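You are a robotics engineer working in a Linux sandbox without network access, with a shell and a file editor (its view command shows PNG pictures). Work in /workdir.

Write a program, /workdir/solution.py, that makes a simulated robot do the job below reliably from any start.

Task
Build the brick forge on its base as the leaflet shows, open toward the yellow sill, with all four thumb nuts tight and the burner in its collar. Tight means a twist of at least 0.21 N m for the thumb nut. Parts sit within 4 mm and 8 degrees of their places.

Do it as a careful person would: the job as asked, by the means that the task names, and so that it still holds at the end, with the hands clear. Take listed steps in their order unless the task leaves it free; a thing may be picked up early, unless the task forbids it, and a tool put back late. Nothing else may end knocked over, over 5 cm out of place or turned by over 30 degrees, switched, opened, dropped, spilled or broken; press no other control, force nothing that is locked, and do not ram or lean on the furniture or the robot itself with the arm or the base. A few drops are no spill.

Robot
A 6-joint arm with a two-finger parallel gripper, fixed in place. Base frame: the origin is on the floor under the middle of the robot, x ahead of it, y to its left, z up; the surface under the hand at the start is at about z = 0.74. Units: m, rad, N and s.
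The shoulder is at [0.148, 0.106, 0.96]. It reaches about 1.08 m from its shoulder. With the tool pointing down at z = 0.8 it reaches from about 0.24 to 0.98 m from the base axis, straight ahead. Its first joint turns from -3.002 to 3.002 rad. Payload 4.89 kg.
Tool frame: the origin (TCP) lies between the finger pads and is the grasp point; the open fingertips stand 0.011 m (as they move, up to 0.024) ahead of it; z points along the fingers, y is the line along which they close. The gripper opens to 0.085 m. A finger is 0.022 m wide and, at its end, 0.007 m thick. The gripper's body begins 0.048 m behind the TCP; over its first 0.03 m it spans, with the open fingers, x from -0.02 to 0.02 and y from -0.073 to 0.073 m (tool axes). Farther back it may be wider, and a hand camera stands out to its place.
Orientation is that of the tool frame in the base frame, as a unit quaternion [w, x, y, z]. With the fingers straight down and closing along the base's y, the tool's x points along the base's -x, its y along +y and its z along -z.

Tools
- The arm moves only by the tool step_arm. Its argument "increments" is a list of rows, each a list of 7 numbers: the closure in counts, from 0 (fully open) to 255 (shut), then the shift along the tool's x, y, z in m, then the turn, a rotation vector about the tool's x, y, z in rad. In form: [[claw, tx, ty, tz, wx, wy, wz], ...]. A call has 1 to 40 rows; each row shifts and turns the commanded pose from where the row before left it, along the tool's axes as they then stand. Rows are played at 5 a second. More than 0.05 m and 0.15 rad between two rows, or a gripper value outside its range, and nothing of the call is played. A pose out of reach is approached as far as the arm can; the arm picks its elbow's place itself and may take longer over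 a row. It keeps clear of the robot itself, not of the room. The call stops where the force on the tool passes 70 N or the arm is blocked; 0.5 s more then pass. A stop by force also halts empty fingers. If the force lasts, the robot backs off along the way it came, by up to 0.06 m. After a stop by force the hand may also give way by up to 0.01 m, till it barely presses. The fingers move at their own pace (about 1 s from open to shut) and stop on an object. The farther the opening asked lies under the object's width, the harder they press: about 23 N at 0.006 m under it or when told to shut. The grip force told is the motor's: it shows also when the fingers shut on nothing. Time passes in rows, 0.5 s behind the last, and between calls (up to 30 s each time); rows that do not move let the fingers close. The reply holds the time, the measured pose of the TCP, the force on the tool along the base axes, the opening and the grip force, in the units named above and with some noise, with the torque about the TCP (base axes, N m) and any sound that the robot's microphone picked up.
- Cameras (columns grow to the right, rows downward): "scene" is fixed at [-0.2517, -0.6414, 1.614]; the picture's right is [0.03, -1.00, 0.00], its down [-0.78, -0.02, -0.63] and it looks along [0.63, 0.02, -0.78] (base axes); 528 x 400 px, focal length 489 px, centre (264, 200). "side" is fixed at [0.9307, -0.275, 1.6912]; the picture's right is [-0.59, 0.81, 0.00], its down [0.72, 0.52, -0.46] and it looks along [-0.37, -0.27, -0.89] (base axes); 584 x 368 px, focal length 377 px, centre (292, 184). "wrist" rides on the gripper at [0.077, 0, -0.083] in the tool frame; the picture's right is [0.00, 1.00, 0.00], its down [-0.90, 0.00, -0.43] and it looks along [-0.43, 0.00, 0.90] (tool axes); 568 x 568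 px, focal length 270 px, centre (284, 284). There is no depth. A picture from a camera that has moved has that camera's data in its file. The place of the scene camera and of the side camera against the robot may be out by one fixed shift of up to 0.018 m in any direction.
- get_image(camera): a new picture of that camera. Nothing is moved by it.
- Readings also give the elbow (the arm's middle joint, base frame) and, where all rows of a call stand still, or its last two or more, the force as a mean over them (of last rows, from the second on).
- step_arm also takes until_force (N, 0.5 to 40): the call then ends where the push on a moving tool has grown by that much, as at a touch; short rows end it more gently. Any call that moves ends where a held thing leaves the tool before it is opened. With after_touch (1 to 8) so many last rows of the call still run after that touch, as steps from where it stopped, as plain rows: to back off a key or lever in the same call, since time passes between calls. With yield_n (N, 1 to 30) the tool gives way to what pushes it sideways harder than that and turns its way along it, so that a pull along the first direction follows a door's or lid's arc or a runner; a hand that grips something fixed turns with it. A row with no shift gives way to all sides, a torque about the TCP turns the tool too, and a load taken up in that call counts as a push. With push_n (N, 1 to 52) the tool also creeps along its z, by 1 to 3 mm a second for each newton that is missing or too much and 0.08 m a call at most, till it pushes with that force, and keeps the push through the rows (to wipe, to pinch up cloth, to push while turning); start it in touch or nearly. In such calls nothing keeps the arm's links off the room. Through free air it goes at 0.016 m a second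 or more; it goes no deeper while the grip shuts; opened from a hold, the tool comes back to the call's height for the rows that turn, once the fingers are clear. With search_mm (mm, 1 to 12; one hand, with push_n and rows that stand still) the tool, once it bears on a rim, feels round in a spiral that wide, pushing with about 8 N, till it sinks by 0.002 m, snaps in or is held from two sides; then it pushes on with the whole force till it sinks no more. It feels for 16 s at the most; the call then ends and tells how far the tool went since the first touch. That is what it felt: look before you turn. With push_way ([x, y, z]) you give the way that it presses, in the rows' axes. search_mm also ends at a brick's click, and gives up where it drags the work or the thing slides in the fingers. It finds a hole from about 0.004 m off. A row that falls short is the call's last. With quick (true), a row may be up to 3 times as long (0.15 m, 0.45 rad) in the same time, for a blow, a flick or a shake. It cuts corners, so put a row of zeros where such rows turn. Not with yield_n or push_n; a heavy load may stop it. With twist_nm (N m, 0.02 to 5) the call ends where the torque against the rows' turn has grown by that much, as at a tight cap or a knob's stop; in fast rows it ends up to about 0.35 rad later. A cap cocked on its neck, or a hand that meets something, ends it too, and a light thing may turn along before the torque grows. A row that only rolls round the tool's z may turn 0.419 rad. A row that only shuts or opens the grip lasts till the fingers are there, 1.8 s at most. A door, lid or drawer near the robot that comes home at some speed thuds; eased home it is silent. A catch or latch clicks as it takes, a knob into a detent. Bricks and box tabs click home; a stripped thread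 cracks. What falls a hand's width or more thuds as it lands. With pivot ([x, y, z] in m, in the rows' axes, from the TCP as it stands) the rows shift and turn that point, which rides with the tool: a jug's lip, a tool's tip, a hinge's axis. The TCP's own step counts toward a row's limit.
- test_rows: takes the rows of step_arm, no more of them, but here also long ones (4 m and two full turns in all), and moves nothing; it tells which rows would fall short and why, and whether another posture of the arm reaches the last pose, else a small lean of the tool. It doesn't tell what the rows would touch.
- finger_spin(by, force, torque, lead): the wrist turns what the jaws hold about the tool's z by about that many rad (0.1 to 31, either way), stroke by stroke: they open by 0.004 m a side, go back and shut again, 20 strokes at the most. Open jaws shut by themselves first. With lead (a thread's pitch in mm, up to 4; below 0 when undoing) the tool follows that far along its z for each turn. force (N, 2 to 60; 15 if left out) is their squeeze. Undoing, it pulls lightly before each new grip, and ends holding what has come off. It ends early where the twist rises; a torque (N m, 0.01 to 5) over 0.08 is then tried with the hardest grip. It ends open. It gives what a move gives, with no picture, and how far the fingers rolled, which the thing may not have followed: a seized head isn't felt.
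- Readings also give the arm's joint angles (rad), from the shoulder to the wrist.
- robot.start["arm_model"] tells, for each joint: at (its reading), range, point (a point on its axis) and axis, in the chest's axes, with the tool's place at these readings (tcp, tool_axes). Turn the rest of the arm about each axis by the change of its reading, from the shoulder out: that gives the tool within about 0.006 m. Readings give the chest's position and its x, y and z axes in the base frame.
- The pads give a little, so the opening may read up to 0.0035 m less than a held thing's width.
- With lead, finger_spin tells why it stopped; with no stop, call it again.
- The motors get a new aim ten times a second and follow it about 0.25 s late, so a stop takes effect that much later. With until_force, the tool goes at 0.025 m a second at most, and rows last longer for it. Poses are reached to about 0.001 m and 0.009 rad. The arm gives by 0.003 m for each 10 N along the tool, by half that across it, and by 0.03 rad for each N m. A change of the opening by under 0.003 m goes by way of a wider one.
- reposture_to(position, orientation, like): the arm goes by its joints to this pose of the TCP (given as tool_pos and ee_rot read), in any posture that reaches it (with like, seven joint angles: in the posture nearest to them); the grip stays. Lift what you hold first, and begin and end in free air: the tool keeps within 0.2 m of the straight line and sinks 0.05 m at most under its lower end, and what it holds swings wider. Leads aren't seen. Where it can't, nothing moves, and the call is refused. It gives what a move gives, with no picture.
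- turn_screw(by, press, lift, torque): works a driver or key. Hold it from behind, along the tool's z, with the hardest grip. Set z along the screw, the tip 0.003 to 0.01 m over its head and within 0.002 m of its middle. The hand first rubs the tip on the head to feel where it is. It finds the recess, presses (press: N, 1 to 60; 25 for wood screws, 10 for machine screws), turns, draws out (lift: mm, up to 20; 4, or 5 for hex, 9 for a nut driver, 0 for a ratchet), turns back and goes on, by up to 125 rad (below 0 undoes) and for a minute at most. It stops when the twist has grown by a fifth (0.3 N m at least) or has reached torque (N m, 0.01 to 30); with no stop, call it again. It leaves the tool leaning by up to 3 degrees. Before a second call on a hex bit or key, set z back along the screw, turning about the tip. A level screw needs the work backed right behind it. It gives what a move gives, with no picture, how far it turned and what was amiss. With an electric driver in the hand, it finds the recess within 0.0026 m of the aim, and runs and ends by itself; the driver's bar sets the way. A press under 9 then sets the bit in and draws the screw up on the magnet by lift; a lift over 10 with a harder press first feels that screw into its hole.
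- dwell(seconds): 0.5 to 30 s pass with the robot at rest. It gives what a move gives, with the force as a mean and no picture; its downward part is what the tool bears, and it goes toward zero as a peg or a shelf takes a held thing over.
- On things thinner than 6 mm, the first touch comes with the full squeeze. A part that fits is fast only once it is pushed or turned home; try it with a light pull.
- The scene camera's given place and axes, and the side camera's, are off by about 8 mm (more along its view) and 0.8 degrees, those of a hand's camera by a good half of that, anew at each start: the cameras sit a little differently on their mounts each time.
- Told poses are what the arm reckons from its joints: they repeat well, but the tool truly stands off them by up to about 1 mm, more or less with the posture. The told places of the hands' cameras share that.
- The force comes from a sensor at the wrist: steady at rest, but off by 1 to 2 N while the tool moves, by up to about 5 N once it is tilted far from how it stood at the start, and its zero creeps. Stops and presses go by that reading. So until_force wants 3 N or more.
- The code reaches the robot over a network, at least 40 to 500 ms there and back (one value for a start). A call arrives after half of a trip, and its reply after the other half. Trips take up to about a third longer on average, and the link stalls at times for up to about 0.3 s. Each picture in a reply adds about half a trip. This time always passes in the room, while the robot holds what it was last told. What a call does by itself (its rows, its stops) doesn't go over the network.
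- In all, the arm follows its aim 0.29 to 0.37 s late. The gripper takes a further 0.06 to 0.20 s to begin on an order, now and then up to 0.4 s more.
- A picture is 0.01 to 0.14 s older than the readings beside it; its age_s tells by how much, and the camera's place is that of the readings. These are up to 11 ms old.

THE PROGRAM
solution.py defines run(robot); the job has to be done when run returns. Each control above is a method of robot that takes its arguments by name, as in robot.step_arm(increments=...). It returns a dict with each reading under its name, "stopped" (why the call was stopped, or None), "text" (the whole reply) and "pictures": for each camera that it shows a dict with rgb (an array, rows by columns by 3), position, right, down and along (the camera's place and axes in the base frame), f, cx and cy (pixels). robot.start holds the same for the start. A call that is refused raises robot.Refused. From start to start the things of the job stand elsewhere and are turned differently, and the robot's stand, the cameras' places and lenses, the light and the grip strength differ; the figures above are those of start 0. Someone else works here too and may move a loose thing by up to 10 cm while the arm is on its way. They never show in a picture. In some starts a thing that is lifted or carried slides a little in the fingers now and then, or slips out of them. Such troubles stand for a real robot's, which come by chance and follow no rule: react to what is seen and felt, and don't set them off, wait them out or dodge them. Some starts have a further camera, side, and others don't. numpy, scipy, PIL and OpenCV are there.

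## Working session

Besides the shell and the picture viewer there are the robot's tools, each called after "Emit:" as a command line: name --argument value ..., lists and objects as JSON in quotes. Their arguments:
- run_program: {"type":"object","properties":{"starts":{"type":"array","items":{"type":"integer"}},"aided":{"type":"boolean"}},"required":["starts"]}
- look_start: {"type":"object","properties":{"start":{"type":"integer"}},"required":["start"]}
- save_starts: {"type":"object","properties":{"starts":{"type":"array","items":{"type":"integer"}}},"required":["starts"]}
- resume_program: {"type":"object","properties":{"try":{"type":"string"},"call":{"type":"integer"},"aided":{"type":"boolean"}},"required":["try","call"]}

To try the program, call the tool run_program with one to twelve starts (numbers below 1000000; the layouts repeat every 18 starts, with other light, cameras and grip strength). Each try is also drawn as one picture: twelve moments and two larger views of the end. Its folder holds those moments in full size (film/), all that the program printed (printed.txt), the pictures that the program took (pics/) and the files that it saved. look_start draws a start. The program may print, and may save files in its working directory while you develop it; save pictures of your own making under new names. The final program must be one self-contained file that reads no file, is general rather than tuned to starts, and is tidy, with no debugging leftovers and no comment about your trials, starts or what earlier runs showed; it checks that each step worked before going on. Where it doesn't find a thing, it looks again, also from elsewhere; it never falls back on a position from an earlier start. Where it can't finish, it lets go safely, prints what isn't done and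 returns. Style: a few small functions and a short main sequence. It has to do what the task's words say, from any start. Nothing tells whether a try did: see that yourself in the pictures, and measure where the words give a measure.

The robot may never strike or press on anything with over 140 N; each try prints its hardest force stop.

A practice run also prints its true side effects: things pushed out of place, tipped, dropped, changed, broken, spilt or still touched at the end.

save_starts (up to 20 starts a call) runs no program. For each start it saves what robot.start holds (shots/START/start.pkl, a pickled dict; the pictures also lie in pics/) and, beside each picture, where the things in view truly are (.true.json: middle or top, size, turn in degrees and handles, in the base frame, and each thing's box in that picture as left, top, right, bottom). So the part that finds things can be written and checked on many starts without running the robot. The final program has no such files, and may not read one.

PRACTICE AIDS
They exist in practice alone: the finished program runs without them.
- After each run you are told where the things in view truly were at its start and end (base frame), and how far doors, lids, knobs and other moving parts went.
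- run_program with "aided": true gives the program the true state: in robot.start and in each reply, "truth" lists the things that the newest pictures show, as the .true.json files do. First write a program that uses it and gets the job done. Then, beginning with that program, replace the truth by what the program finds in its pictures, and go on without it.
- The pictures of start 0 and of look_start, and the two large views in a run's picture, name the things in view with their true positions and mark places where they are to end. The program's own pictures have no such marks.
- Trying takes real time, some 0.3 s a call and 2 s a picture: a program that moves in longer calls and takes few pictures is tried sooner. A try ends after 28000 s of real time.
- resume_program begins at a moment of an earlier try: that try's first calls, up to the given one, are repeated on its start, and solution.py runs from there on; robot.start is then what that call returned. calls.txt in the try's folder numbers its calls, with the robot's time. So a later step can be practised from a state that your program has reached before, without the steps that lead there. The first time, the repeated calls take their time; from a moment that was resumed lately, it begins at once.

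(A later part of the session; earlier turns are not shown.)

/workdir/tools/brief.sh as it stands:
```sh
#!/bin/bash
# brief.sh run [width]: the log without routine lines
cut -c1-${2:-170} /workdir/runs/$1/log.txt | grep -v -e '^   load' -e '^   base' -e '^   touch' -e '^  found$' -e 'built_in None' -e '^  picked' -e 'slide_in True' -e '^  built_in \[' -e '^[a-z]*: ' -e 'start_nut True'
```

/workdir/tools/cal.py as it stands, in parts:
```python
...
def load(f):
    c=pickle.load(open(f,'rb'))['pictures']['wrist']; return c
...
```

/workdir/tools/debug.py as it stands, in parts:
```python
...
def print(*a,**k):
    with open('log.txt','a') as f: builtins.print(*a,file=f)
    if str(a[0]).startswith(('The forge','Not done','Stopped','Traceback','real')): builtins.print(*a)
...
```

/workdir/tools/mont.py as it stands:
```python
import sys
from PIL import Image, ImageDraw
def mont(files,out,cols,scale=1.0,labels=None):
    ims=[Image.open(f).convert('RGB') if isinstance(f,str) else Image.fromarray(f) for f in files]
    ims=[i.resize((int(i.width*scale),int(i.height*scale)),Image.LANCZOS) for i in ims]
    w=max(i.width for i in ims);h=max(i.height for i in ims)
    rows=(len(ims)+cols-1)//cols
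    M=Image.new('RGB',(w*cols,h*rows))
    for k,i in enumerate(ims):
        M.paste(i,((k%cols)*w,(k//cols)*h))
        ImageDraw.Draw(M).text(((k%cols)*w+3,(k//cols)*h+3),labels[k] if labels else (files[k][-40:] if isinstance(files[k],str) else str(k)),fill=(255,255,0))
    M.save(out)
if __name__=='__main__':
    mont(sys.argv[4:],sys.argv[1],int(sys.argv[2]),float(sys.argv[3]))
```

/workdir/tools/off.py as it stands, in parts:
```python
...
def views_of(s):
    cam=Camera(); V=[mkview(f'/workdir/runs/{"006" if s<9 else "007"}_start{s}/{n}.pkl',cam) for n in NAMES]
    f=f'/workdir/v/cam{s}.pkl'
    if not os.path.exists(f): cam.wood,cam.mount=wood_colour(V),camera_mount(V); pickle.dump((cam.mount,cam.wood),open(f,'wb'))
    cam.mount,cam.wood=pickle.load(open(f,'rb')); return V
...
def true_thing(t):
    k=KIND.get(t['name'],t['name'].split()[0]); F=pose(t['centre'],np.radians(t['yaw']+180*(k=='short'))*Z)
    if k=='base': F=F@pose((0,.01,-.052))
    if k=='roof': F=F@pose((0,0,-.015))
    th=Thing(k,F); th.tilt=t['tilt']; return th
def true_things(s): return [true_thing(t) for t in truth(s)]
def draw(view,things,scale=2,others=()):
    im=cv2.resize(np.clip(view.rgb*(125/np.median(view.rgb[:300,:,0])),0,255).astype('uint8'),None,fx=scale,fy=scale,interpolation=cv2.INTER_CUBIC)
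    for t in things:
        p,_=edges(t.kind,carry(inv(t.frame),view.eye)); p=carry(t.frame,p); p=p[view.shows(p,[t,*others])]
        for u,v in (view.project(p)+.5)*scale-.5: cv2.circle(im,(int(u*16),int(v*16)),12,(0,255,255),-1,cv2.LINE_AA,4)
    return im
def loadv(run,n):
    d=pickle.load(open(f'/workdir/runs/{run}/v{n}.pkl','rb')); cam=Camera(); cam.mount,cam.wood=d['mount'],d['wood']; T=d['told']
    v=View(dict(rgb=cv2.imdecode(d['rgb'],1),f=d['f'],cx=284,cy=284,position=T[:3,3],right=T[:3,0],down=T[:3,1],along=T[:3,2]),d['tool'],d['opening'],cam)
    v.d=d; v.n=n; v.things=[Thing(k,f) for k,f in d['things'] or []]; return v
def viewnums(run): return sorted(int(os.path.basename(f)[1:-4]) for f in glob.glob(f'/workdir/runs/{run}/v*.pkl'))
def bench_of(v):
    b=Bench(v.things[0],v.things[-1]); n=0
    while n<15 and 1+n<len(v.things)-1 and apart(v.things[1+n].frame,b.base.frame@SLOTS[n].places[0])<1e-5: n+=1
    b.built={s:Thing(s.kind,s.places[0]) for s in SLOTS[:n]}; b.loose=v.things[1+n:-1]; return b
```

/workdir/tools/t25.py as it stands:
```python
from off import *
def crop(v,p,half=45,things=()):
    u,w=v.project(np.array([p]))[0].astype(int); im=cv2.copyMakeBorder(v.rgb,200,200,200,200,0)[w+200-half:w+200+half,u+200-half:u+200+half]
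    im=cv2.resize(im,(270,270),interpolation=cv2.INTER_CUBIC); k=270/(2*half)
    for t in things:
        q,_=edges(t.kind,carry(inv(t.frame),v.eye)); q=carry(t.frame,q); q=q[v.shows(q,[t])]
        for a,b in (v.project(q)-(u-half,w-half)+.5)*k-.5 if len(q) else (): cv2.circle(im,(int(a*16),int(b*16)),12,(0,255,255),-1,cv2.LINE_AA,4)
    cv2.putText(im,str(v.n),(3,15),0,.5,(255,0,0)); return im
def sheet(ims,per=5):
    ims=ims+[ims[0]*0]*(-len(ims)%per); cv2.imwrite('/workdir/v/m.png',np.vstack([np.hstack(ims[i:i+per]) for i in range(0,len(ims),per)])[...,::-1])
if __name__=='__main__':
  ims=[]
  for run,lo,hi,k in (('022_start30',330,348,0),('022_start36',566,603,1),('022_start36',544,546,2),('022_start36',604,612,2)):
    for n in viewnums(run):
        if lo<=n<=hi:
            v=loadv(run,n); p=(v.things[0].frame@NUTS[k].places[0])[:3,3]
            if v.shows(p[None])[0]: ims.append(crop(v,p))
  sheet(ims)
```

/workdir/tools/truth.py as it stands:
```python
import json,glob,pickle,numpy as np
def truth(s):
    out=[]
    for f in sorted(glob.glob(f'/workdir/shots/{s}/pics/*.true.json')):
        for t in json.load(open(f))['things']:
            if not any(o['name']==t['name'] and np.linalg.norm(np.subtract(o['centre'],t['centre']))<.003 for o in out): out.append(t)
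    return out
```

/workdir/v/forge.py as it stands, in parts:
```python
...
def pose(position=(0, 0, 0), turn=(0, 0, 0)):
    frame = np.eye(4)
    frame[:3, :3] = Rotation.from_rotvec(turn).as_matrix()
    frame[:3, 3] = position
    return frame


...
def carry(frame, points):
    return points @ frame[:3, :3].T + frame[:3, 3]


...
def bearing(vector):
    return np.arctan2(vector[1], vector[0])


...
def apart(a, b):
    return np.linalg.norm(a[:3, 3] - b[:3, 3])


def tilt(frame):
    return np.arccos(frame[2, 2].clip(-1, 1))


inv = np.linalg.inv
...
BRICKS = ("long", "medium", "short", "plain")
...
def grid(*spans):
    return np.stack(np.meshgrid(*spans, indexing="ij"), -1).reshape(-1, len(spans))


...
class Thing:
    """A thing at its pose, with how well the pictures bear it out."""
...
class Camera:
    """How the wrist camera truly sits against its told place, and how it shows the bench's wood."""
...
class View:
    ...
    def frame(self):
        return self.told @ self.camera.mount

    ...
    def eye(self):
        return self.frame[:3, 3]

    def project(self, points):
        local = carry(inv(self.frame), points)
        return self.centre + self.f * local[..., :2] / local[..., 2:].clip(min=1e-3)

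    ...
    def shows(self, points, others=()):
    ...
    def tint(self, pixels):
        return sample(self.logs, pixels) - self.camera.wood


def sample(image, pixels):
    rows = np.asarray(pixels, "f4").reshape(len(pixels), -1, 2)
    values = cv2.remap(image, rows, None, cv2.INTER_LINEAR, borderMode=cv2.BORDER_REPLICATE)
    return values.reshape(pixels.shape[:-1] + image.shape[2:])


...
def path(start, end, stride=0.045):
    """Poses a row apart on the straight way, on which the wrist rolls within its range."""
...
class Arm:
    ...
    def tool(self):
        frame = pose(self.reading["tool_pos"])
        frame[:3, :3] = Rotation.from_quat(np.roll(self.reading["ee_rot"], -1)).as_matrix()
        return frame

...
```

```bash
cd /workdir && tools/brief.sh 024_start40 150 | head -90
```

```text
survey 41s#22 missing [] base 0.85  err[ 1.2  0.1 -0.3] tilt 0/0 [-4.7  1.7 -2.4]
0 long 41s#22 direct [ 746. -347.  765.] cost 7.9 lean 10,10 open 52,52
    !! 88s#31 stopped in row 5: the held thing left the tool; the commanded pose is now the measured one [] [0.7426, -0.3437, 0.8284] [-0.3, -0.3, -0.
  TROUBLE in pick 90s#31 it slipped out of the fingers
  found long[ 745. -346.  765.] 0.88  err[ 0.2  0.4 -0.1] tilt 0/0
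0 long 106s#38 direct [ 745. -346.  765.] cost 8.6 lean 10,10 open 52,52
   wriggle 168s#64 0.8318
1 short 188s#76 direct [ 553. -346.  765.] cost 4.4 lean 1,0 open 52,52
  TROUBLE in pick 198s#81 it is not where it was
  found short[ 564. -375.  766.] 0.82  err[0.8 0.4 0.5] tilt 2/0
1 short 214s#88 direct [ 162. -499.  756.] cost 5.8 lean 0,0 open 52,52
2 short 283s#117 direct [ 195. -719.  765.] cost 4.8 lean 1,0 open 52,52
3 medium 345s#146 direct [ 672. -464.  765.] cost 0.8 lean 0,0 open 52,52
4 medium 405s#175 direct [ 623. -512.  765.] cost 0.8 lean 0,0 open 52,52
5 plain 463s#204 direct [   8. -794.  762.] cost 3.5 lean 4,10 open 52,52
6 long 520s#232 direct [ 698. -395.  765.] cost 1.0 lean 1,0 open 52,52
    !! 567s#258 stopped in row 2: it sank and bears again, or is held from two sides; the commanded pose is now the measured one [] [0.467, -0.596, 0.
   wriggle 574s#258 0.858
7 short 591s#270 direct [ 505. -394.  765.] cost 6.5 lean 0,0 open 46,52
8 short 647s#298 direct [ 564. -375.  766.] cost 0.9 lean 2,0 open 52,52
9 roof 700s#326 direct [ 294. -844.  770.] cost 0.1 lean 0,0 open 48,48
    !! 717s#335 stopped in row 5: the held thing left the tool; the commanded pose is now the measured one [] [0.2931, -0.8447, 0.8536] [0.1, 0.1, 0.2
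  TROUBLE in pick 720s#335 it slipped out of the fingers
  found roof[ 294. -844.  769.] 0.95  err[ 0.6  0.7 -0.5] tilt 0/0
9 roof 735s#342 direct [ 294. -844.  769.] cost 0.1 lean 0,0 open 48,48
10 nut 790s#370 direct [ 662. -220.  757.] cost 0.1 lean 1,0 open 46,46
11 nut 839s#393 direct [ 482. -113.  748.] cost 0.2 lean 3,0 open 46,46
12 nut 888s#416 direct [ 520. -231.  748.] cost 0.2 lean 4,0 open 46,46
13 nut 938s#439 ASIDE nut [ 312. -305.  749.] cost 2.3 lean 13,10 open 46,46
    !! 964s#449 stopped in row 11: the held thing left the tool; the commanded pose is now the measured one ['heard: thud'] [0.48, -0.1574, 0.9317] [0
  TROUBLE in lay_down 967s#449 it slipped out of the fingers
  found nut[ 336. -226.  748.] 0.87  err[ 0.5  0.6 -0.2] tilt 175/180
13 nut 982s#456 ASIDE nut [ 336. -226.  748.] cost 41.1 lean 25,25 open 46,46
  found nut[ 402. -240.  743.] 0.87 
13 nut 1041s#477 ASIDE nut [ 402. -240.  743.] cost 5.1 lean 3,10 open 46,46
  found nut[ 401. -238.  745.] 0.88  err[ 0.8 -0.4 -3. ] tilt 8/180
13 nut 1094s#498 ASIDE nut [ 401. -238.  745.] cost 2.2 lean 2,10 open 46,46
  found nut[ 245. -421.  746.] 0.85  err[ 0.3 -0.7 -2.2] tilt 7/180
13 nut 1147s#519 direct [ 245. -421.  746.] cost 0.2 lean 7,0 open 46,46
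  start_nut False [0.8 -1. 13.9][0.5 -0.1 -86. ]
  start_nut False [-0.3 -1.1 14.1][0.9 -0.2 -86.3]
  start_nut False [0.8 0.3 12.9][0.1 -0.6 -86.1]
  start_nut False [0. -0.3 14. ][-0.3  0.7 -86.2]
  start_nut False [0.9 -1. 12.8][-0.9 -0.2 -85.8]
  start_nut False [-0.4 -0.2 13.4][-0.1  0.5 -85.7]
  start_nut False [0.4 0.1 12.8][-0.2  0.1 -85.6]
  start_nut False [1.2 -0.5 14. ][-0.1  0.2 -86.1]
  start_nut False [1.1 -0.1 12.7][0.2  0.3 -85.6]
  start_nut False [-0.7 0.7 12.6][-0.1  0.4 -85.8]
  start_nut False [0.3 1.3 13. ][0.4 -0.3 -85.6]
  start_nut False [-0.  0.2 16.7][0.2  0.4 -85.9]
  start_nut False [-1.4 0.8 14.1][-0.4  0.4 -85.5]
  start_nut False [-1.  0.1 13.3][-0.1 -0.3 -85.7]
  TROUBLE in mount 1515s#683 it would not go in
  found nut[ 246. -423.  743.] 0.80  err[ 1.1 -0.8 -5.3] tilt 3/180
13 nut 1564s#703 direct [ 246. -423.  743.] cost 3.1 lean 3,0 open 46,46
    !! 1586s#713 stopped in row 12: the held thing left the tool; the commanded pose is now the measured one ['heard: thud'] [0.4096, -0.4573, 0.9529]
  TROUBLE in mount 1589s#713 it slipped out of the fingers
  found nut[ 292. -390.  757.] 0.68  err[1.  1.  1.9] tilt 81/90
13 nut 1605s#720 ASIDE nut [ 292. -390.  757.] cost 15.6 lean 18,18 open 46,46
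  found nut[ 555. -168.  758.] 0.71  err[ 1.2 -0.2  2.5] tilt 98/90
13 nut 1674s#741 ASIDE nut [ 555. -168.  758.] cost 37.9 lean 41,60 open 46,46
    !! 1699s#750 stopped in row 5: the held thing left the tool; the commanded pose is now the measured one [] [0.5525, -0.1447, 0.8163] [0.0, 0.4, -1
  TROUBLE in pick 1701s#750 it slipped out of the fingers
  found nut[ 570. -168.  749.] 0.93  err[ 2.2 -0.1  0.7] tilt 10/0
13 nut 1718s#757 direct [ 570. -168.  749.] cost 0.3 lean 10,0 open 46,46
    spin 0.3 1776s#786 [0.5211, -0.5347, 0.9058] 18.675 None []
    spin 0.3 1850s#788 [0.5212, -0.5352, 0.9056] 17.767 the twist at the wrist rose to the torque asked for []
    spin 0.3 1941s#796 [0.3342, -0.5871, 0.9058] 18.675 None []
    spin 0.3 2014s#798 [0.3343, -0.5873, 0.9058] 17.802 the twist at the wrist rose to the torque asked for []
    spin 0.3 2111s#806 [0.4113, -0.6574, 0.905] 18.675 None []
    spin 0.3 2184s#808 [0.4121, -0.6568, 0.9093] 17.715 the twist at the wrist rose to the torque asked for []
    spin 0.3 2276s#816 [0.4444, -0.4651, 0.9058] 18.675 None []
    spin 0.3 2348s#818 [0.4441, -0.4655, 0.9056] 17.244 the twist at the wrist rose to the torque asked for []
    spin 0.3 2441s#826 [0.522, -0.536, 0.9073] 0.192 the twist at the wrist rose to the torque asked for []
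    spin 0.3 2469s#834 [0.3344, -0.5884, 0.9089] 0.244 the twist at the wrist rose to the torque asked for []
14 burner 2488s#836 direct [  10. -650.  802.] cost 2.4 lean 11,10 open 48,48
The forge is built.
real 4261 cpu 193 began 00:28
```

```bash
cd /workdir && for s in 30 32 37 41 45 47 49 51 52; do echo "== $s"; tools/brief.sh 024_start$s 130 | grep -v -e '^[0-9]* [a-z]* .* direct' -e 'None \[\]$' -e 'it sank and bears' | sed -e 's/the twist at the wrist rose to the torque asked for/ROSE/' -e 's/; the commanded pose is now the measured one//' | awk '/spin/{printf "%s ", "spin" $2 ":" $7 $8; next}{print}' ; done
```

```text
== 30
survey 33s#22 missing ['nut'] base 0.81  err[ 0.8  0.2 -1.2] tilt 0/0 [ 3.   2.7 -3.8]
   wriggle 130s#48 0.7968
   wriggle 194s#86 0.8234
  TROUBLE in pick 271s#132 it is not where it was
  found medium[ 729. -534.  765.] 0.83  err[ 0.4 -0.2  0. ] tilt 0/0 nut[ 757. -302.  753.] 0.53  err[-1.3 -0.4  0.1] tilt 81/50
   wriggle 649s#343 0.908
13 nut 786s#424 ASIDE nut [ 757. -302.  753.] cost 28.2 lean 51,30 open 46,46
  TROUBLE in pick 799s#427 it is not where it was
  found nut[ 759. -301.  755.] 0.58  err[0.9 0.6 1.9] tilt 93/50
13 nut 813s#434 ASIDE nut [ 759. -301.  755.] cost 35.6 lean 33,60 open 46,46
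  TROUBLE in pick 830s#437 it is not where it was
  found nut[ 759. -301.  754.] 0.55  err[1.1 0.8 1.2] tilt 92/50
13 nut 845s#444 ASIDE nut [ 759. -301.  754.] cost 36.0 lean 42,50 open 40,46
  found nut[ 359. -464.  749.] 0.88  err[ 1.1 -1.   0.5] tilt 7/0
spin0.3:17.506ROSE spin0.3:17.244ROSE spin0.3:17.506ROSE spin0.3:17.68ROSE spin0.3:0.14ROSE spin0.3:0.0ROSE The forge is built.
real 3300 cpu 135 began 00:29
== 32
survey 35s#22 missing [] base 0.85  err[ 0.3  0.1 -0.2] tilt 0/0 [  3.2   2.6 -10.9]
   wriggle 113s#48 0.8273
   wriggle 143s#58 0.8004
   wriggle 223s#97 0.7982
   wriggle 284s#135 0.8246
   wriggle 396s#202 0.8301
  TROUBLE in pick 511s#275 it is not where it was
  found short[ 212. -371.  756.] 1.00  err[ 0.4 -0.2  0.1] tilt 3/0
   wriggle 639s#344 0.8565
spin0.3:17.541ROSE spin0.3:3.351ROSE spin0.3:17.628ROSE spin0.3:17.715ROSE spin0.3:0.0ROSE spin0.3:0.14ROSE 14 burner 1575s#534 ASIDE burner [  81. -842.  755.] cost 18.2 lean 1,1 open 48,48
  found burner[ 154. -486.  753.] 0.55  err[ 0.5 -0.5 -1.7] tilt 92/89
The forge is built.
real 3038 cpu 117 began 00:29
== 37
survey 39s#22 missing [] base 0.82  err[-0.3  0.1  0.6] tilt 0/0 [-1.7 -2.1  0.1]
0 long 39s#22 ASIDE nut [ 487. -505.  754.] cost 17.8 lean 14,40 open 46,46
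  found nut[ 281. -529.  748.] 0.93  err[ 0.8 -0.5 -0.4] tilt 9/0
0 long 114s#43 ASIDE short [ 530. -781.  757.] cost 1.0 lean 1,0 open 52,52
  TROUBLE in pick 127s#48 it is not where it was
  found short[ 547. -756.  755.] 0.93  err[-0.7  0.1 -0.8] tilt 1/0
0 long 142s#55 ASIDE short [ 547. -756.  755.] cost 1.1 lean 1,0 open 52,52
  found short[ 449. -245.  756.] 0.96  err[-0.2  0.5  0.1] tilt 1/0
   wriggle 272s#103 0.7974
   wriggle 460s#199 0.8263
   wriggle 540s#237 0.8255
  start_nut False [-0.4 0. 21.1][-0.2 -0.1 -85.8]
  TROUBLE in pick 997s#482 it is not where it was
  found nut[ 692. -224.  747.] 0.87  err[ 0.8 -0.7 -0.5] tilt 10/0
spin0.3:17.541ROSE spin0.3:17.715ROSE spin0.3:17.541ROSE spin0.3:17.715ROSE spin0.3:0.14ROSE spin0.3:0.157ROSE    wriggle 1796s#589 0.9726
The forge is built.
real 3138 cpu 115 began 00:28
== 41
survey 33s#22 missing [] base 0.83  err[-0.9  0.2 -0.6] tilt 0/0 [-1.2 -4.7  9. ]
   wriggle 121s#48 0.7982
   wriggle 189s#87 0.7983
   wriggle 307s#154 0.825
   wriggle 371s#192 0.8253
   wriggle 575s#314 0.8566
  start_nut False [-0.7 1.5 21.9][0.4  0. -86.1]
  start_nut False [-0.7 1.8 21. ][0.  -0.3 -85.7]
  start_nut False [0.4 0.7 20.9][0.1  0. -85.9]
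  start_nut False [0.5 0.7 21. ][0.1 -0.1 -86. ]
  start_nut False [-0.9 -0.9 22. ][-0.5 -0.1 -86.2]
spin0.3:17.209ROSE spin0.3:17.68ROSE spin0.3:17.68ROSE spin0.3:18.151ROSE spin0.3:0.14ROSE spin0.3:0.332ROSE The forge is built.
real 3204 cpu 101 began 00:28
== 45
survey 35s#22 missing [] base 0.83  err[ 0.  -0.6 -0.2] tilt 0/0 [-1.7 -0.6  4.4]
   wriggle 121s#48 0.8154
  slide_in False [-0.6 -0.2 122.6][0.4 0.4 -0.3]
   wriggle 353s#181 0.8259
   wriggle 461s#247 0.8569
   wriggle 523s#285 0.8584
  TROUBLE in pick 763s#427 it is not where it was
  found nut[ 739. -228.  749.] 0.94  err[0.6 0.1 0.8] tilt 6/0
spin0.3:17.488ROSE spin0.3:17.663ROSE spin0.3:17.506ROSE spin0.3:17.68ROSE spin0.3:0.0ROSE spin0.3:0.0ROSE The forge is built.
real 2838 cpu 99 began 00:29
== 47
survey 39s#22 missing [] base 0.83  err[0.  0.2 1.4] tilt 0/0 [-0.3 -0.7 -4.6]
   wriggle 126s#48 0.826
   wriggle 269s#115 0.8195
   wriggle 421s#182 0.8263
13 nut 851s#403 ASIDE nut [396. 238. 750.] cost 2.2 lean 9,10 open 46,46
  found nut[ 464. -125.  749.] 0.89  err[0.6 0.5 1.5] tilt 7/0
13 nut 905s#424 ASIDE nut [ 464. -125.  749.] cost 2.1 lean 3,10 open 46,46
  found nut[ 463. -125.  750.] 0.94  err[ 0.2 -0.1  1.7] tilt 7/0
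13 nut 956s#445 ASIDE nut [ 463. -125.  750.] cost 2.2 lean 3,10 open 46,46
  found nut[ 404. -285.  750.] 0.91  err[1.2 0.5 1.5] tilt 9/0
spin0.3:17.61ROSE spin0.3:17.698ROSE spin0.3:17.523ROSE spin0.3:17.523ROSE spin0.3:0.14ROSE spin0.3:0.14ROSE The forge is built.
real 3120 cpu 119 began 00:29
== 49
survey 39s#22 missing [] base 0.84  err[ 0.3 -0.4  0.5] tilt 0/0 [-0.   3.3  2.8]
   wriggle 126s#48 0.8251
  slide_in False [0.3  0.1 127.1][0.2 -0. -0.1]
  slide_in False [0.7  0.8 126.5][0.2 -0.1 -0.1]
  slide_in False [0.1 -0.2 127.1][-0. -0.1 0. ]
  slide_in False [-0.2 -0.4 127.7][0.2 0.2 0. ]
  slide_in False [0.2  0.1 127.5][0.2 0.1 -0.1]
   wriggle 341s#156 0.7993
   wriggle 413s#194 0.8272
   wriggle 700s#345 0.858
   wriggle 769s#383 0.911
spin0.3:17.471ROSE spin0.3:17.645ROSE spin0.3:0.262ROSE spin0.3:17.471ROSE spin0.3:0.122ROSE spin0.3:3.334ROSE The forge is built.
real 3134 cpu 102 began 00:28
== 51
survey 31s#22 missing [] base 0.84  err[-0.1 -0.4  1. ] tilt 0/0 [ 7.6  3.4 -3.7]
   wriggle 108s#48 0.8302
   wriggle 138s#58 0.7979
   wriggle 354s#183 0.827
   wriggle 451s#249 0.8956
   wriggle 519s#287 0.8625
   wriggle 579s#325 0.8581
  TROUBLE in pick 606s#346 it slipped out of the fingers
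  found roof[ 258. -879.  771.] 0.86  err[0.6 0.5 1. ] tilt 0/0
  start_nut False [0.4 -0.7 21.5][-0.2  0.1 -86.3]
  start_nut False [1.1 -0.3 21.3][0.6 -0.2 -85.9]
13 nut 822s#472 ASIDE nut [ 413. -154.  749.] cost 2.1 lean 10,10 open 46,46
  found nut[ 221. -461.  750.] 0.94  err[ 0.1 -0.8  2. ] tilt 7/0
spin0.3:17.75ROSE spin0.3:17.733ROSE spin0.3:17.75ROSE spin0.3:17.75ROSE spin0.3:0.157ROSE spin0.3:0.349ROSE The forge is built.
real 2961 cpu 107 began 00:28
== 52
survey 36s#22 missing [] base 0.83  err[-1.   0.3 -0.6] tilt 0/0 [-1.1  0.9  2.1]
   wriggle 138s#49 0.7964
   wriggle 372s#174 0.8255
   wriggle 551s#268 0.8571
   wriggle 616s#306 0.8564
   wriggle 679s#344 0.9102
  start_nut False [-0.7 0.2 21.5][-0.4 -0.2 -85.6]
spin0.3:17.506ROSE spin0.3:18.047ROSE spin0.3:0.489ROSE spin0.3:17.68ROSE spin0.3:0.332ROSE spin0.3:0.332ROSE   slide_in False [-0. -0.5 34.8][-0.7 -0.2 -0.2]
  slide_in False [-0.5 -0.2 41.7][0.3 0.1 -0.2]
The forge is built.
real 3240 cpu 118 began 00:28
```

```bash
cd /workdir && cat > tools/t41.py <<'E'
from t25 import *
run='024_start46'
ims=[]
for n in viewnums(run):
    if 564<=n<=578:
        v=loadv(run,n); ims.append(draw(v,v.things[:-1],1)); print(n)
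for t in v.things: print(t.kind,np.round(t.frame[:3,3]*1000),np.round(t.frame[:3,2],2))
b=bench_of(v); print(b.desk[:3,3],np.degrees(bearing(b.desk[:3,0])), carry(inv(b.desk),np.array([.342,-1.005,.754])), carry(inv(b.leaflet.frame),np.array([.342,-1.005,.754])))
cv2.imwrite('/workdir/v/m.png',np.hstack(ims[:3])[...,::-1])
E
cd tools && python3 t41.py; cat t31.py
```

```text
568
571
575
578
base [ 510. -586.  764.] [-0. -0.  1.]
long [ 550. -619.  780.] [-0. -0.  1.]
short [ 549. -511.  780.] [-0. -0.  1.]
short [ 443. -637.  780.] [-0. -0.  1.]
medium [ 563. -523.  812.] [-0. -0.  1.]
medium [ 458. -649.  812.] [-0. -0.  1.]
plain [ 550. -619.  812.] [-0. -0.  1.]
long [ 550. -619.  844.] [-0. -0.  1.]
short [ 549. -511.  844.] [-0. -0.  1.]
short [ 443. -637.  844.] [-0. -0.  1.]
roof [ 510. -586.  871.] [-0. -0.  1.]
nut [ 603. -556.  890.] [-0. -0.  1.]
nut [ 418. -615.  890.] [-0. -0.  1.]
nut [ 498. -682.  890.] [-0. -0.  1.]
nut [ 523. -490.  890.] [-0. -0.  1.]
burner [  342. -1005.   754.] [ 0.97 -0.22 -0.01]
leaflet [ 626. -716.  742.] [ 0.36 -0.35  0.87]
[ 0.4964 -0.591   0.74  ] -43.77439417916736 [ 0.1749 -0.4057  0.014 ] [-0.0116 -0.4057  0.0098]
from off import *
ln=lambda T:np.degrees(np.pi-tilt(T))
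def txt(o): return f'{o.thing.kind[:3]}{o.cost:.0f}/{ln(o.thing.frame@o.grip.take):.0f},{ln(o.goal@o.grip.hold):.0f}(o{o.opening*1000:.0f},{o.release*1000:.0f}) {np.round(o.goal[:3,3],2)}'
for run,lo in (('022_start37',34),('022_start32',507),('022_start32',528),('022_start32',549),('022_start32',570)):
    N=viewnums(run); w=loadv(run,[n for n in N if n>lo][0]); b=bench_of(w); V=[loadv(run,n) for n in N[:7]]
    for v in V: v.camera=w.camera
    b.ground.note(V,loadv(run,N[11]).things); t0=time.time(); sl=SLOTS[len(b.built)]; out=[]
    for k in range(3):
        o,direct=choose(b,sl); b.loose.remove(o.thing); out.append(f'{"" if direct else "STAGE "}'+txt(o))
        if direct: break
        b.loose.append(Thing(o.thing.kind,shifted(o.goal,-.003*Z)))
    print(run,lo,round(time.time()-t0),*out,flush=True)
```

View /workdir/v/m.png

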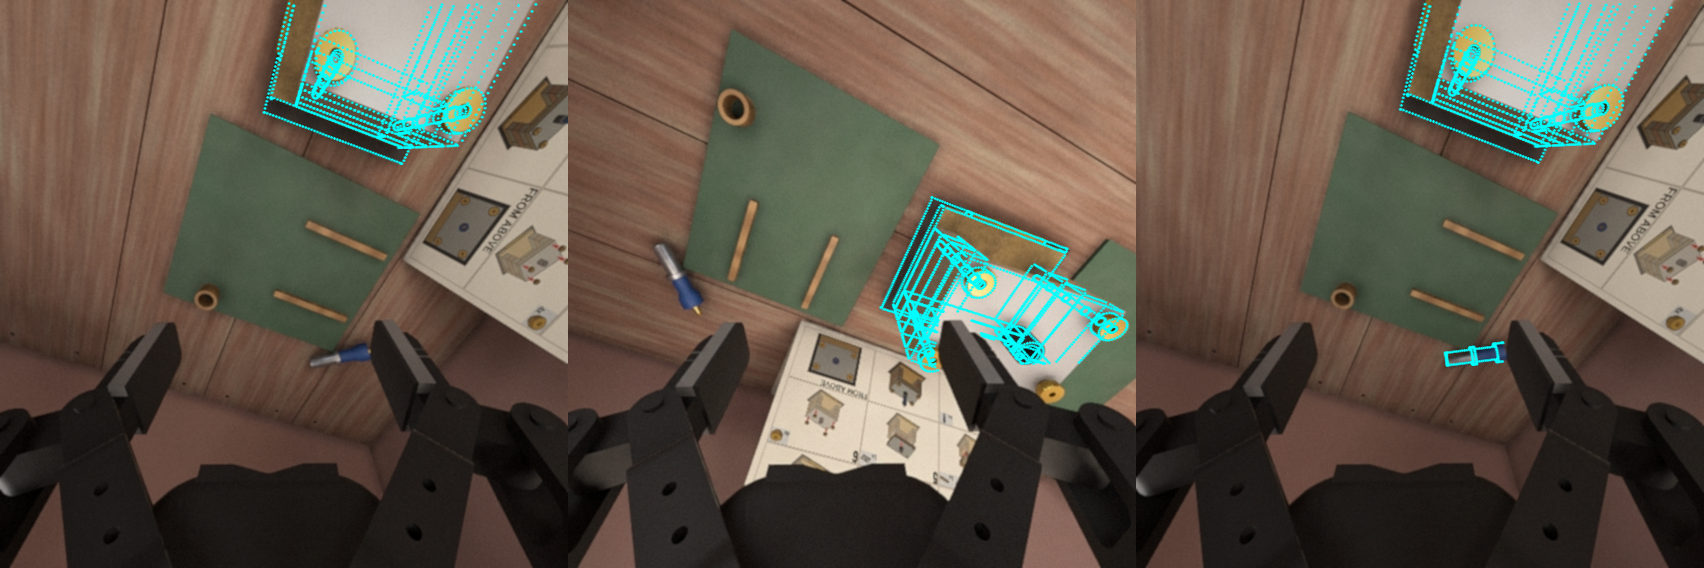

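```bash
cd /workdir && cat > tools/surv.py <<'E'
from off import *
def surveys():
    out=[]
    for d in sorted(glob.glob('/workdir/runs/0*_start*')):
        run=os.path.basename(d); N=viewnums(run)
        if len(N)>=11 and N[0]<=4 and int(run[:3])>=20: out.append(run)
    return out
def survey_of(run):
    "views (calibrated) and true things"
    if isinstance(run,int): return views_of(run),true_things(run)
    N=viewnums(run); V=[loadv(run,n) for n in N[:14]]
    k=next((i for i,v in enumerate(V) if not np.allclose(v.d['mount'],np.eye(4))),None)
    if k is None:
        V=V[:11]; cam=Camera()
        for v in V: v.camera=cam
        cam.wood,cam.mount=pickle.load(open(f'/workdir/runs/{run}/cam.pkl','rb'))
    else:
        cam=V[k].camera; V=V[k-11:k]
        for v in V: v.camera=cam
    T=[]
    for v in V:
        for t in v.d['truth']:
            th=true_thing(t)
            if not any(o.kind==th.kind and apart(o.frame,th.frame)<.01 for o in T): T.append(th)
    return V,T
ALL=list(range(18))+surveys()
if __name__=='__main__': print(ALL)
E
cat > tools/t42.py <<'E'
from surv import *
V,T=survey_of('024_start43')
print(V[0].camera.wood)
for t in T:
    if t.kind in BRICKS:
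        row=[]
        for v in V[:7]:
            p=carry(t.frame,grid(np.linspace(-.02,.02,5),(-.008,0,.008),[.016]))
            if not v.shows(p,T).all(): row.append(' '*33); continue
            c=np.median(v.tint(v.project(p)),0)
            u,w=v.project(p).mean(0).astype(int); L=v.logs[max(w-90,0):w+90,max(u-90,0):u+90].reshape(-1,3)-v.camera.wood
            L=L[(np.hypot(L[:,0],L[:,1])<.16)&(L[:,2]>-1)]; l=np.median(L,0)
            row.append(f'{c[0]:5.2f},{c[1]:5.2f},{c[2]:4.1f}|{l[0]:5.2f},{l[1]:5.2f},{l[2]:4.1f}')
        print(f'{t.kind:7}',*row)
E
cd tools && python3 surv.py && python3 t42.py; cat t18.py
```

```text
[0, 1, 2, 3, 4, 5, 6, 7, 8, 9, 10, 11, 12, 13, 14, 15, 16, 17, '022_start22', '022_start23', '022_start24', '022_start26', '022_start28', '022_start29', '022_start30', '022_start32', '022_start35', '022_start36', '022_start37', '022_start38', '024_start30', '024_start32', '024_start37', '024_start40', '024_start41', '024_start43', '024_start45', '024_start46', '024_start47', '024_start49', '024_start51', '024_start52']
[0.2754 0.1821 4.8544]
long    -0.27, 0.12, 0.7| 0.01, 0.01, 0.2 -0.24, 0.13, 0.7| 0.01, 0.01, 0.3 -0.27, 0.12, 0.7| 0.01, 0.01, 0.2 -0.27, 0.11, 0.7| 0.02, 0.01, 0.2 -0.26, 0.13, 0.7|-0.02, 0.01, 0.1                                                                    
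short   -0.14, 0.01, 0.5| 0.03, 0.01, 0.1                                                                                                       -0.14, 0.00, 0.5| 0.02, 0.01, 0.1 -0.14, 0.00, 0.5| 0.02, 0.00, 0.2 -0.14, 0.01, 0.5| 0.02, 0.01, 0.1
short   -0.17,-0.00, 0.6| 0.01, 0.01, 0.2                                                                                                       -0.16,-0.00, 0.6| 0.00, 0.01, 0.2 -0.20,-0.00, 0.6| 0.01, 0.01, 0.3 -0.19,-0.00, 0.6| 0.00, 0.01, 0.3
medium  -0.18, 0.15, 0.6|-0.02, 0.01, 0.1 -0.13, 0.15, 0.5|-0.01, 0.01, 0.1 -0.15, 0.15, 0.6|-0.00, 0.01, 0.1 -0.18, 0.15, 0.6|-0.01, 0.01, 0.0                                                                                                      
medium                                    -0.13, 0.15, 0.6|-0.00, 0.01, 0.1 -0.17, 0.15, 0.6| 0.01, 0.01, 0.1 -0.18, 0.15, 0.6| 0.01, 0.01, 0.1                                                                                                      
plain    0.08, 0.02, 0.2| 0.03, 0.01, 0.0                                                                                                                                          0.07, 0.02, 0.2| 0.04, 0.01,-0.0  0.09, 0.02, 0.2| 0.05, 0.01,-0.1
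long    -0.26, 0.13, 0.7| 0.02, 0.01, 0.1 -0.22, 0.13, 0.6| 0.03, 0.01, 0.1 -0.25, 0.13, 0.7| 0.02, 0.01, 0.2 -0.26, 0.13, 0.7| 0.03, 0.00, 0.1                                                                                                      
short   -0.27,-0.04, 0.7|-0.00, 0.01, 0.4                                                                     -0.27,-0.03, 0.7| 0.00, 0.01, 0.4 -0.27,-0.03, 0.7|-0.00, 0.01, 0.4                                                                    
short   -0.28,-0.03, 0.7| 0.00, 0.01, 0.3 -0.25,-0.00, 0.7| 0.02, 0.01, 0.2 -0.27,-0.02, 0.7| 0.01, 0.01, 0.3 -0.26,-0.01, 0.7| 0.01, 0.01, 0.3 -0.27,-0.02, 0.7| 0.00, 0.01, 0.3                                                                    
# survey of debug runs, offline
from off import *
for run in sys.argv[1:]:
    N=viewnums(run); later=next(v for v in (loadv(run,n) for n in N[10:]) if v.things); V=[loadv(run,n) for n in N if n<later.n][-11:]
    for v in V: v.camera=later.camera
    t0=time.time(); b=Bench(later.things[0],later.things[-1]); b.find_parts(V[:7]); T=[true_thing(t) for v in V for t in v.d['truth'] if 'leaf' not in t['name']]
    print(run,round(time.time()-t0),'missing',b.missing(),'false',[t.kind for t in b.loose if not any(apart(t.frame,o.frame)<.008 and o.kind==t.kind and abs(np.degrees(tilt(t.frame))-o.tilt)<8 for o in T)],'low',[(t.kind,round(t.support,2)) for t in b.loose if t.support<.65],flush=True)
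```

```bash
cd /workdir && cat > tools/t42.py <<'E'
from surv import *
for run in ALL:
    V,T=survey_of(run); out={}
    for t in T:
        if t.kind in BRICKS+('roof','base'):
            for v in V[:7]:
                s=t.solids[0]; p=carry(t.frame,s.middle+grid(np.linspace(-.02,.02,5),(-.008,0,.008) if t.kind!='roof' else (.04,),[s.half[2]]))
                if v.shows(p,T).all(): out.setdefault(t.kind,[]).append(np.median(sample(v.rgb.astype('f4'),v.project(p)),0))
    print(f'{run!s:12}',np.round(V[0].camera.wood,2),*[f'{k[:2]}{np.array(max(out[k],key=lambda c:c[1]),int)}' for k in ('long','medium','short','roof','base') if k in out])
E
cd tools && python3 t42.py
```

```text
0            [0.2  0.14 4.74] lo[229 208 158] me[210 172 126] sh[216 208 180] ro[134 135 131] ba[217 191 131]
1            [0.27 0.13 4.68] lo[224 187 142] me[223 167 125] sh[224 200 176] ro[106  97  96] ba[226 184 127]
2            [0.3  0.22 4.62] lo[246 199 139] me[245 184 127] sh[243 209 167] ro[180 163 148] ba[251 200 126]
3            [0.29 0.17 4.59] lo[221 181 132] me[218 160 115] sh[221 192 162] ro[138 124 120] ba[209 166 110]
4            [0.3  0.25 4.53] lo[186 156 103] me[190 144  94] sh[183 162 124] ro[146 139 124] ba[190 154  93]
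5            [0.23 0.14 4.64] lo[199 175 134] me[202 161 117] sh[198 185 161] ro[151 147 139] ba[208 177 121]
6            [0.28 0.16 4.55] lo[210 174 129] me[208 152 107] sh[212 186 161] ro[137 120 109] ba[216 170 112]
7            [0.27 0.21 4.83] lo[251 221 160] me[253 210 151] sh[253 233 192] ro[205 193 174] ba[254 230 158]
8            [0.27 0.16 4.44] lo[153 130  92] me[161 122  86] sh[172 157 133] ro[126 122 117] ba[167 137  89]
9            [0.28 0.16 4.56] lo[200 168 124] me[206 156 114] sh[195 174 149] ro[158 151 151] ba[205 168 111]
10           [0.28 0.16 4.49] lo[181 152 106] me[182 134  91] sh[181 165 144] ro[145 135 126] ba[186 148  92]
11           [0.24 0.16 4.6 ] lo[201 174 127] me[199 154 112] sh[188 174 149] ro[141 136 130] ba[197 166 109]
12           [0.3  0.24 4.55] lo[240 198 137] me[232 171 114] sh[243 213 169] ro[133 121 108] ba[218 174 106]
13           [0.28 0.21 4.72] lo[231 193 136] me[223 169 115] sh[226 200 162] ro[163 151 139] ba[236 193 124]
14           [0.34 0.21 4.66] lo[233 179 127] me[238 166 117] sh[230 188 151] ro[188 161 151] ba[251 190 123]
15           [0.29 0.22 4.7 ] lo[232 190 132] me[235 175 120] sh[254 238 192] ro[140 127 114] ba[243 193 122]
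16           [0.27 0.23 4.27] lo[137 118  80] me[150 116  79] sh[201 186 149] ro[109 108 101] ba[150 125  77]
17           [0.3  0.21 4.36] lo[167 138  96] me[166 123  80] sh[161 143 116] ro[130 120 109] ba[169 134  82]
022_start22  [0.3  0.23 4.56] lo[238 196 137] me[225 167 113] sh[225 198 159] ro[150 143 135] ba[210 166 104]
022_start23  [0.22 0.13 4.38] lo[156 140 103] me[167 133  95] sh[155 148 127] ro[122 122 119] ba[168 144  96]
022_start24  [0.28 0.18 4.58] lo[226 191 141] me[218 164 117] sh[229 203 172] ro[173 164 161] ba[218 176 116]
022_start26  [0.28 0.22 4.58] lo[229 192 136] me[226 174 123] sh[225 200 163] ro[134 126 116] ba[233 193 126]
022_start28  [0.31 0.19 4.55] lo[218 176 125] me[220 160 112] sh[208 179 147] ro[160 146 138] ba[224 176 116]
022_start29  [0.26 0.19 4.77] lo[247 211 153] me[253 197 140] sh[238 218 180] ro[200 193 182] ba[253 212 138]
022_start30  [0.27 0.18 4.66] lo[218 182 133] me[223 171 124] sh[218 193 160] ro[150 139 132] ba[224 183 121]
022_start32  [0.32 0.24 4.69] lo[247 201 138] me[250 191 133] sh[241 209 164] ro[218 195 174] ba[254 217 143]
022_start35  [0.26 0.16 4.48] lo[180 156 112] me[186 141 100] sh[190 175 149] ro[141 133 120] ba[187 151  96]
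022_start36  [0.29 0.17 4.68] lo[243 201 150] me[243 182 133] sh[239 210 178] ro[176 164 161] ba[252 206 140]
022_start37  [0.28 0.14 4.63] lo[235 192 145] me[224 164 121] sh[235 205 177] ro[119 108 106] ba[225 177 121]
022_start38  [0.15 0.11 4.72] lo[218 213 170] me[236 210 166] sh[216 224 203] ro[179 197 205] ba[224 216 157]
024_start30  [0.27 0.18 4.66] lo[219 182 133] me[223 170 122] sh[218 193 161] ro[154 142 135] ba[224 181 120]
024_start32  [0.32 0.24 4.69] lo[243 201 140] me[252 193 134] sh[240 208 163] ro[219 196 175] ba[254 217 143]
024_start37  [0.28 0.14 4.63] lo[235 192 146] me[224 164 120] sh[235 206 178] ro[120 109 105] ba[226 178 123]
024_start40  [0.32 0.22 4.67] lo[254 194 134] me[254 176 118] sh[252 203 160] ro[173 145 131] ba[255 198 124]
024_start41  [0.27 0.18 4.72] lo[233 199 147] me[236 180 127] sh[229 204 171] ro[179 167 159] ba[243 199 133]
024_start43  [0.28 0.18 4.85] lo[254 254 189] me[254 231 165] sh[254 254 218] ro[218 202 194] ba[254 246 163]
024_start45  [0.34 0.25 4.39] lo[231 179 121] me[227 161 107] sh[245 206 160] ro[150 134 121] ba[210 158  95]
024_start46  [0.27 0.19 4.69] lo[204 172 124] me[209 159 112] sh[201 179 148] ro[175 164 155] ba[217 178 117]
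024_start47  [0.27 0.17 4.59] lo[206 174 128] me[218 168 122] sh[251 228 192] ro[177 172 170] ba[216 180 119]
024_start49  [0.29 0.19 4.61] lo[224 182 129] me[226 165 115] sh[222 192 158] ro[146 132 119] ba[231 182 116]
024_start51  [0.36 0.28 4.44] lo[195 151  97] me[198 140  88] sh[189 157 116] ro[137 122 107] ba[194 148  86]
024_start52  [0.34 0.25 4.5 ] lo[189 151  99] me[235 166 106] sh[180 155 120] ro[189 169 151] ba[254 225 140]
```

View /workdir/runs/024_start43/pics/007_wrist.png

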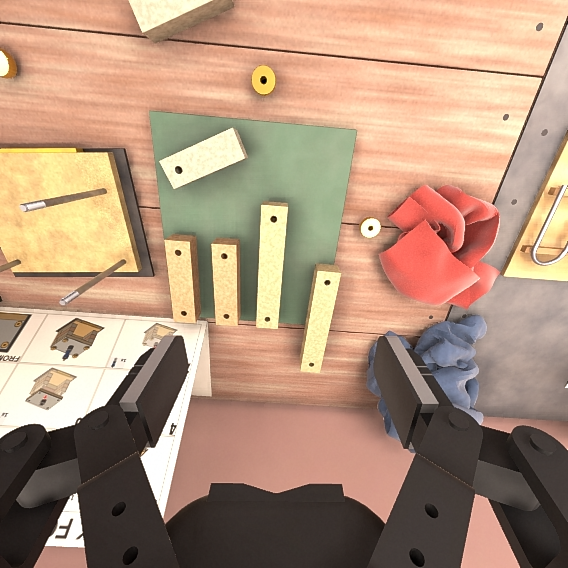

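```bash
cd /workdir && sed -n '/^13 nut 982s/,/^13 nut 1147s/p' runs/024_start40/log.txt | cut -c1-150 | grep -v base; cat > tools/t43.py <<'E'
from t25 import *
run='024_start40'; ims=[]
for n in viewnums(run):
    if 452<=n<=533:
        v=loadv(run,n)
        if v.d['load']: t=Thing('nut',v.tool@v.d['load'][1])
        else:
            c=[t for t in v.things if t.kind=='nut' and t.frame[2,3]<.8] or [Thing('nut',pose(x['centre'])) for x in v.d['truth'] if 'nut' in x['name'] and x['centre'][2]<.8]
            if not c: continue
            t=c[0]
        d=apart(v.frame,t.frame); ims.append(crop(v,t.frame[:3,3],int(max(20,7.5/d)),[]))
        tr=[(np.round(x['centre'],3).tolist(),x['tilt']) for x in v.d['truth'] if 'nut' in x['name'] and np.linalg.norm(x['centre']-t.frame[:3,3])<.05]
        print(n,bool(v.d['load']),round(d,3),np.round(t.frame[:3,3],3),round(np.degrees(tilt(t.frame))),tr)
sheet(ims,6)
E
cd tools && python3 t43.py
```

```text
13 nut 982s#456 ASIDE nut [ 336. -226.  748.] cost 41.1 lean 25,25 open 46,46
  picked 1013s#465 0.0297 32.8
   load 1017s#467 [-0.3 0.3 0.9][0.9 -5.4 0.3] 0.87 z 778.6  err[ 1.  -0.2 -0.4] tilt 179/180
   touch 1024s#469 5 [0.5 -0.9 10.4]
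  built_in None
  found nut[ 402. -240.  743.] 0.87 
13 nut 1041s#477 ASIDE nut [ 402. -240.  743.] cost 5.1 lean 3,10 open 46,46
  picked 1067s#486 0.029 32.5
   load 1070s#488 [-0.1 1.1 2.2][-1.1 7. -0.1] 0.68 z 777.0  err[ 1.1  0.4 -8. ] tilt 7/174
   touch 1078s#490 5 [-0. -0.1 4. ]
  built_in None
  found nut[ 401. -238.  745.] 0.88  err[ 0.8 -0.4 -3. ] tilt 8/180
13 nut 1094s#498 ASIDE nut [ 401. -238.  745.] cost 2.2 lean 2,10 open 46,46
  picked 1119s#507 0.0304 32.5
   load 1123s#509 [3. 0.5 2.1][-4.6 -18.6 -1.3] 0.76 z 778.8  err[ 0.8  0.8 -4.2] tilt 19/172
   touch 1131s#511 5 [0.7 0.3 13.7]
  built_in None
  found nut[ 245. -421.  746.] 0.85  err[ 0.3 -0.7 -2.2] tilt 7/180
13 nut 1147s#519 direct [ 245. -421.  746.] cost 0.2 lean 7,0 open 46,46
453 False 0.422 [ 0.336 -0.227  0.748] 0 [([0.336, -0.227, 0.748], 180)]
456 False 0.395 [ 0.336 -0.227  0.748] 0 [([0.336, -0.227, 0.748], 180)]
459 False 0.242 [ 0.336 -0.226  0.748] 175 [([0.336, -0.227, 0.748], 180)]
461 False 0.174 [ 0.336 -0.226  0.747] 175 [([0.336, -0.227, 0.748], 180)]
467 True 0.13 [ 0.401 -0.238  0.78 ] 175 [([0.4, -0.238, 0.779], 180)]
480 False 0.232 [ 0.402 -0.24   0.743] 7 []
482 False 0.172 [ 0.402 -0.24   0.743] 7 []
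488 True 0.132 [ 0.401 -0.238  0.779] 0 [([0.401, -0.238, 0.785], 174)]
495 False 0.395 [ 0.4   -0.238  0.748] 0 [([0.4, -0.238, 0.748], 180)]
498 False 0.395 [ 0.4   -0.238  0.748] 0 [([0.4, -0.238, 0.748], 180)]
501 False 0.231 [ 0.401 -0.238  0.745] 8 [([0.4, -0.238, 0.748], 180)]
503 False 0.169 [ 0.401 -0.239  0.745] 8 [([0.4, -0.238, 0.748], 180)]
509 True 0.13 [ 0.246 -0.423  0.78 ] 0 [([0.246, -0.42, 0.783], 172)]
516 False 0.393 [ 0.245 -0.42   0.748] 0 [([0.245, -0.42, 0.748], 180)]
519 False 0.394 [ 0.245 -0.42   0.748] 0 [([0.245, -0.42, 0.748], 180)]
522 False 0.226 [ 0.245 -0.421  0.746] 7 [([0.245, -0.42, 0.748], 180)]
524 False 0.166 [ 0.245 -0.422  0.746] 7 [([0.245, -0.42, 0.748], 180)]
530 True 0.129 [ 0.445 -0.466  0.925] 0 [([0.443, -0.465, 0.927], 173)]
532 True 0.132 [ 0.444 -0.466  0.908] 0 [([0.443, -0.465, 0.914], 179)]
```

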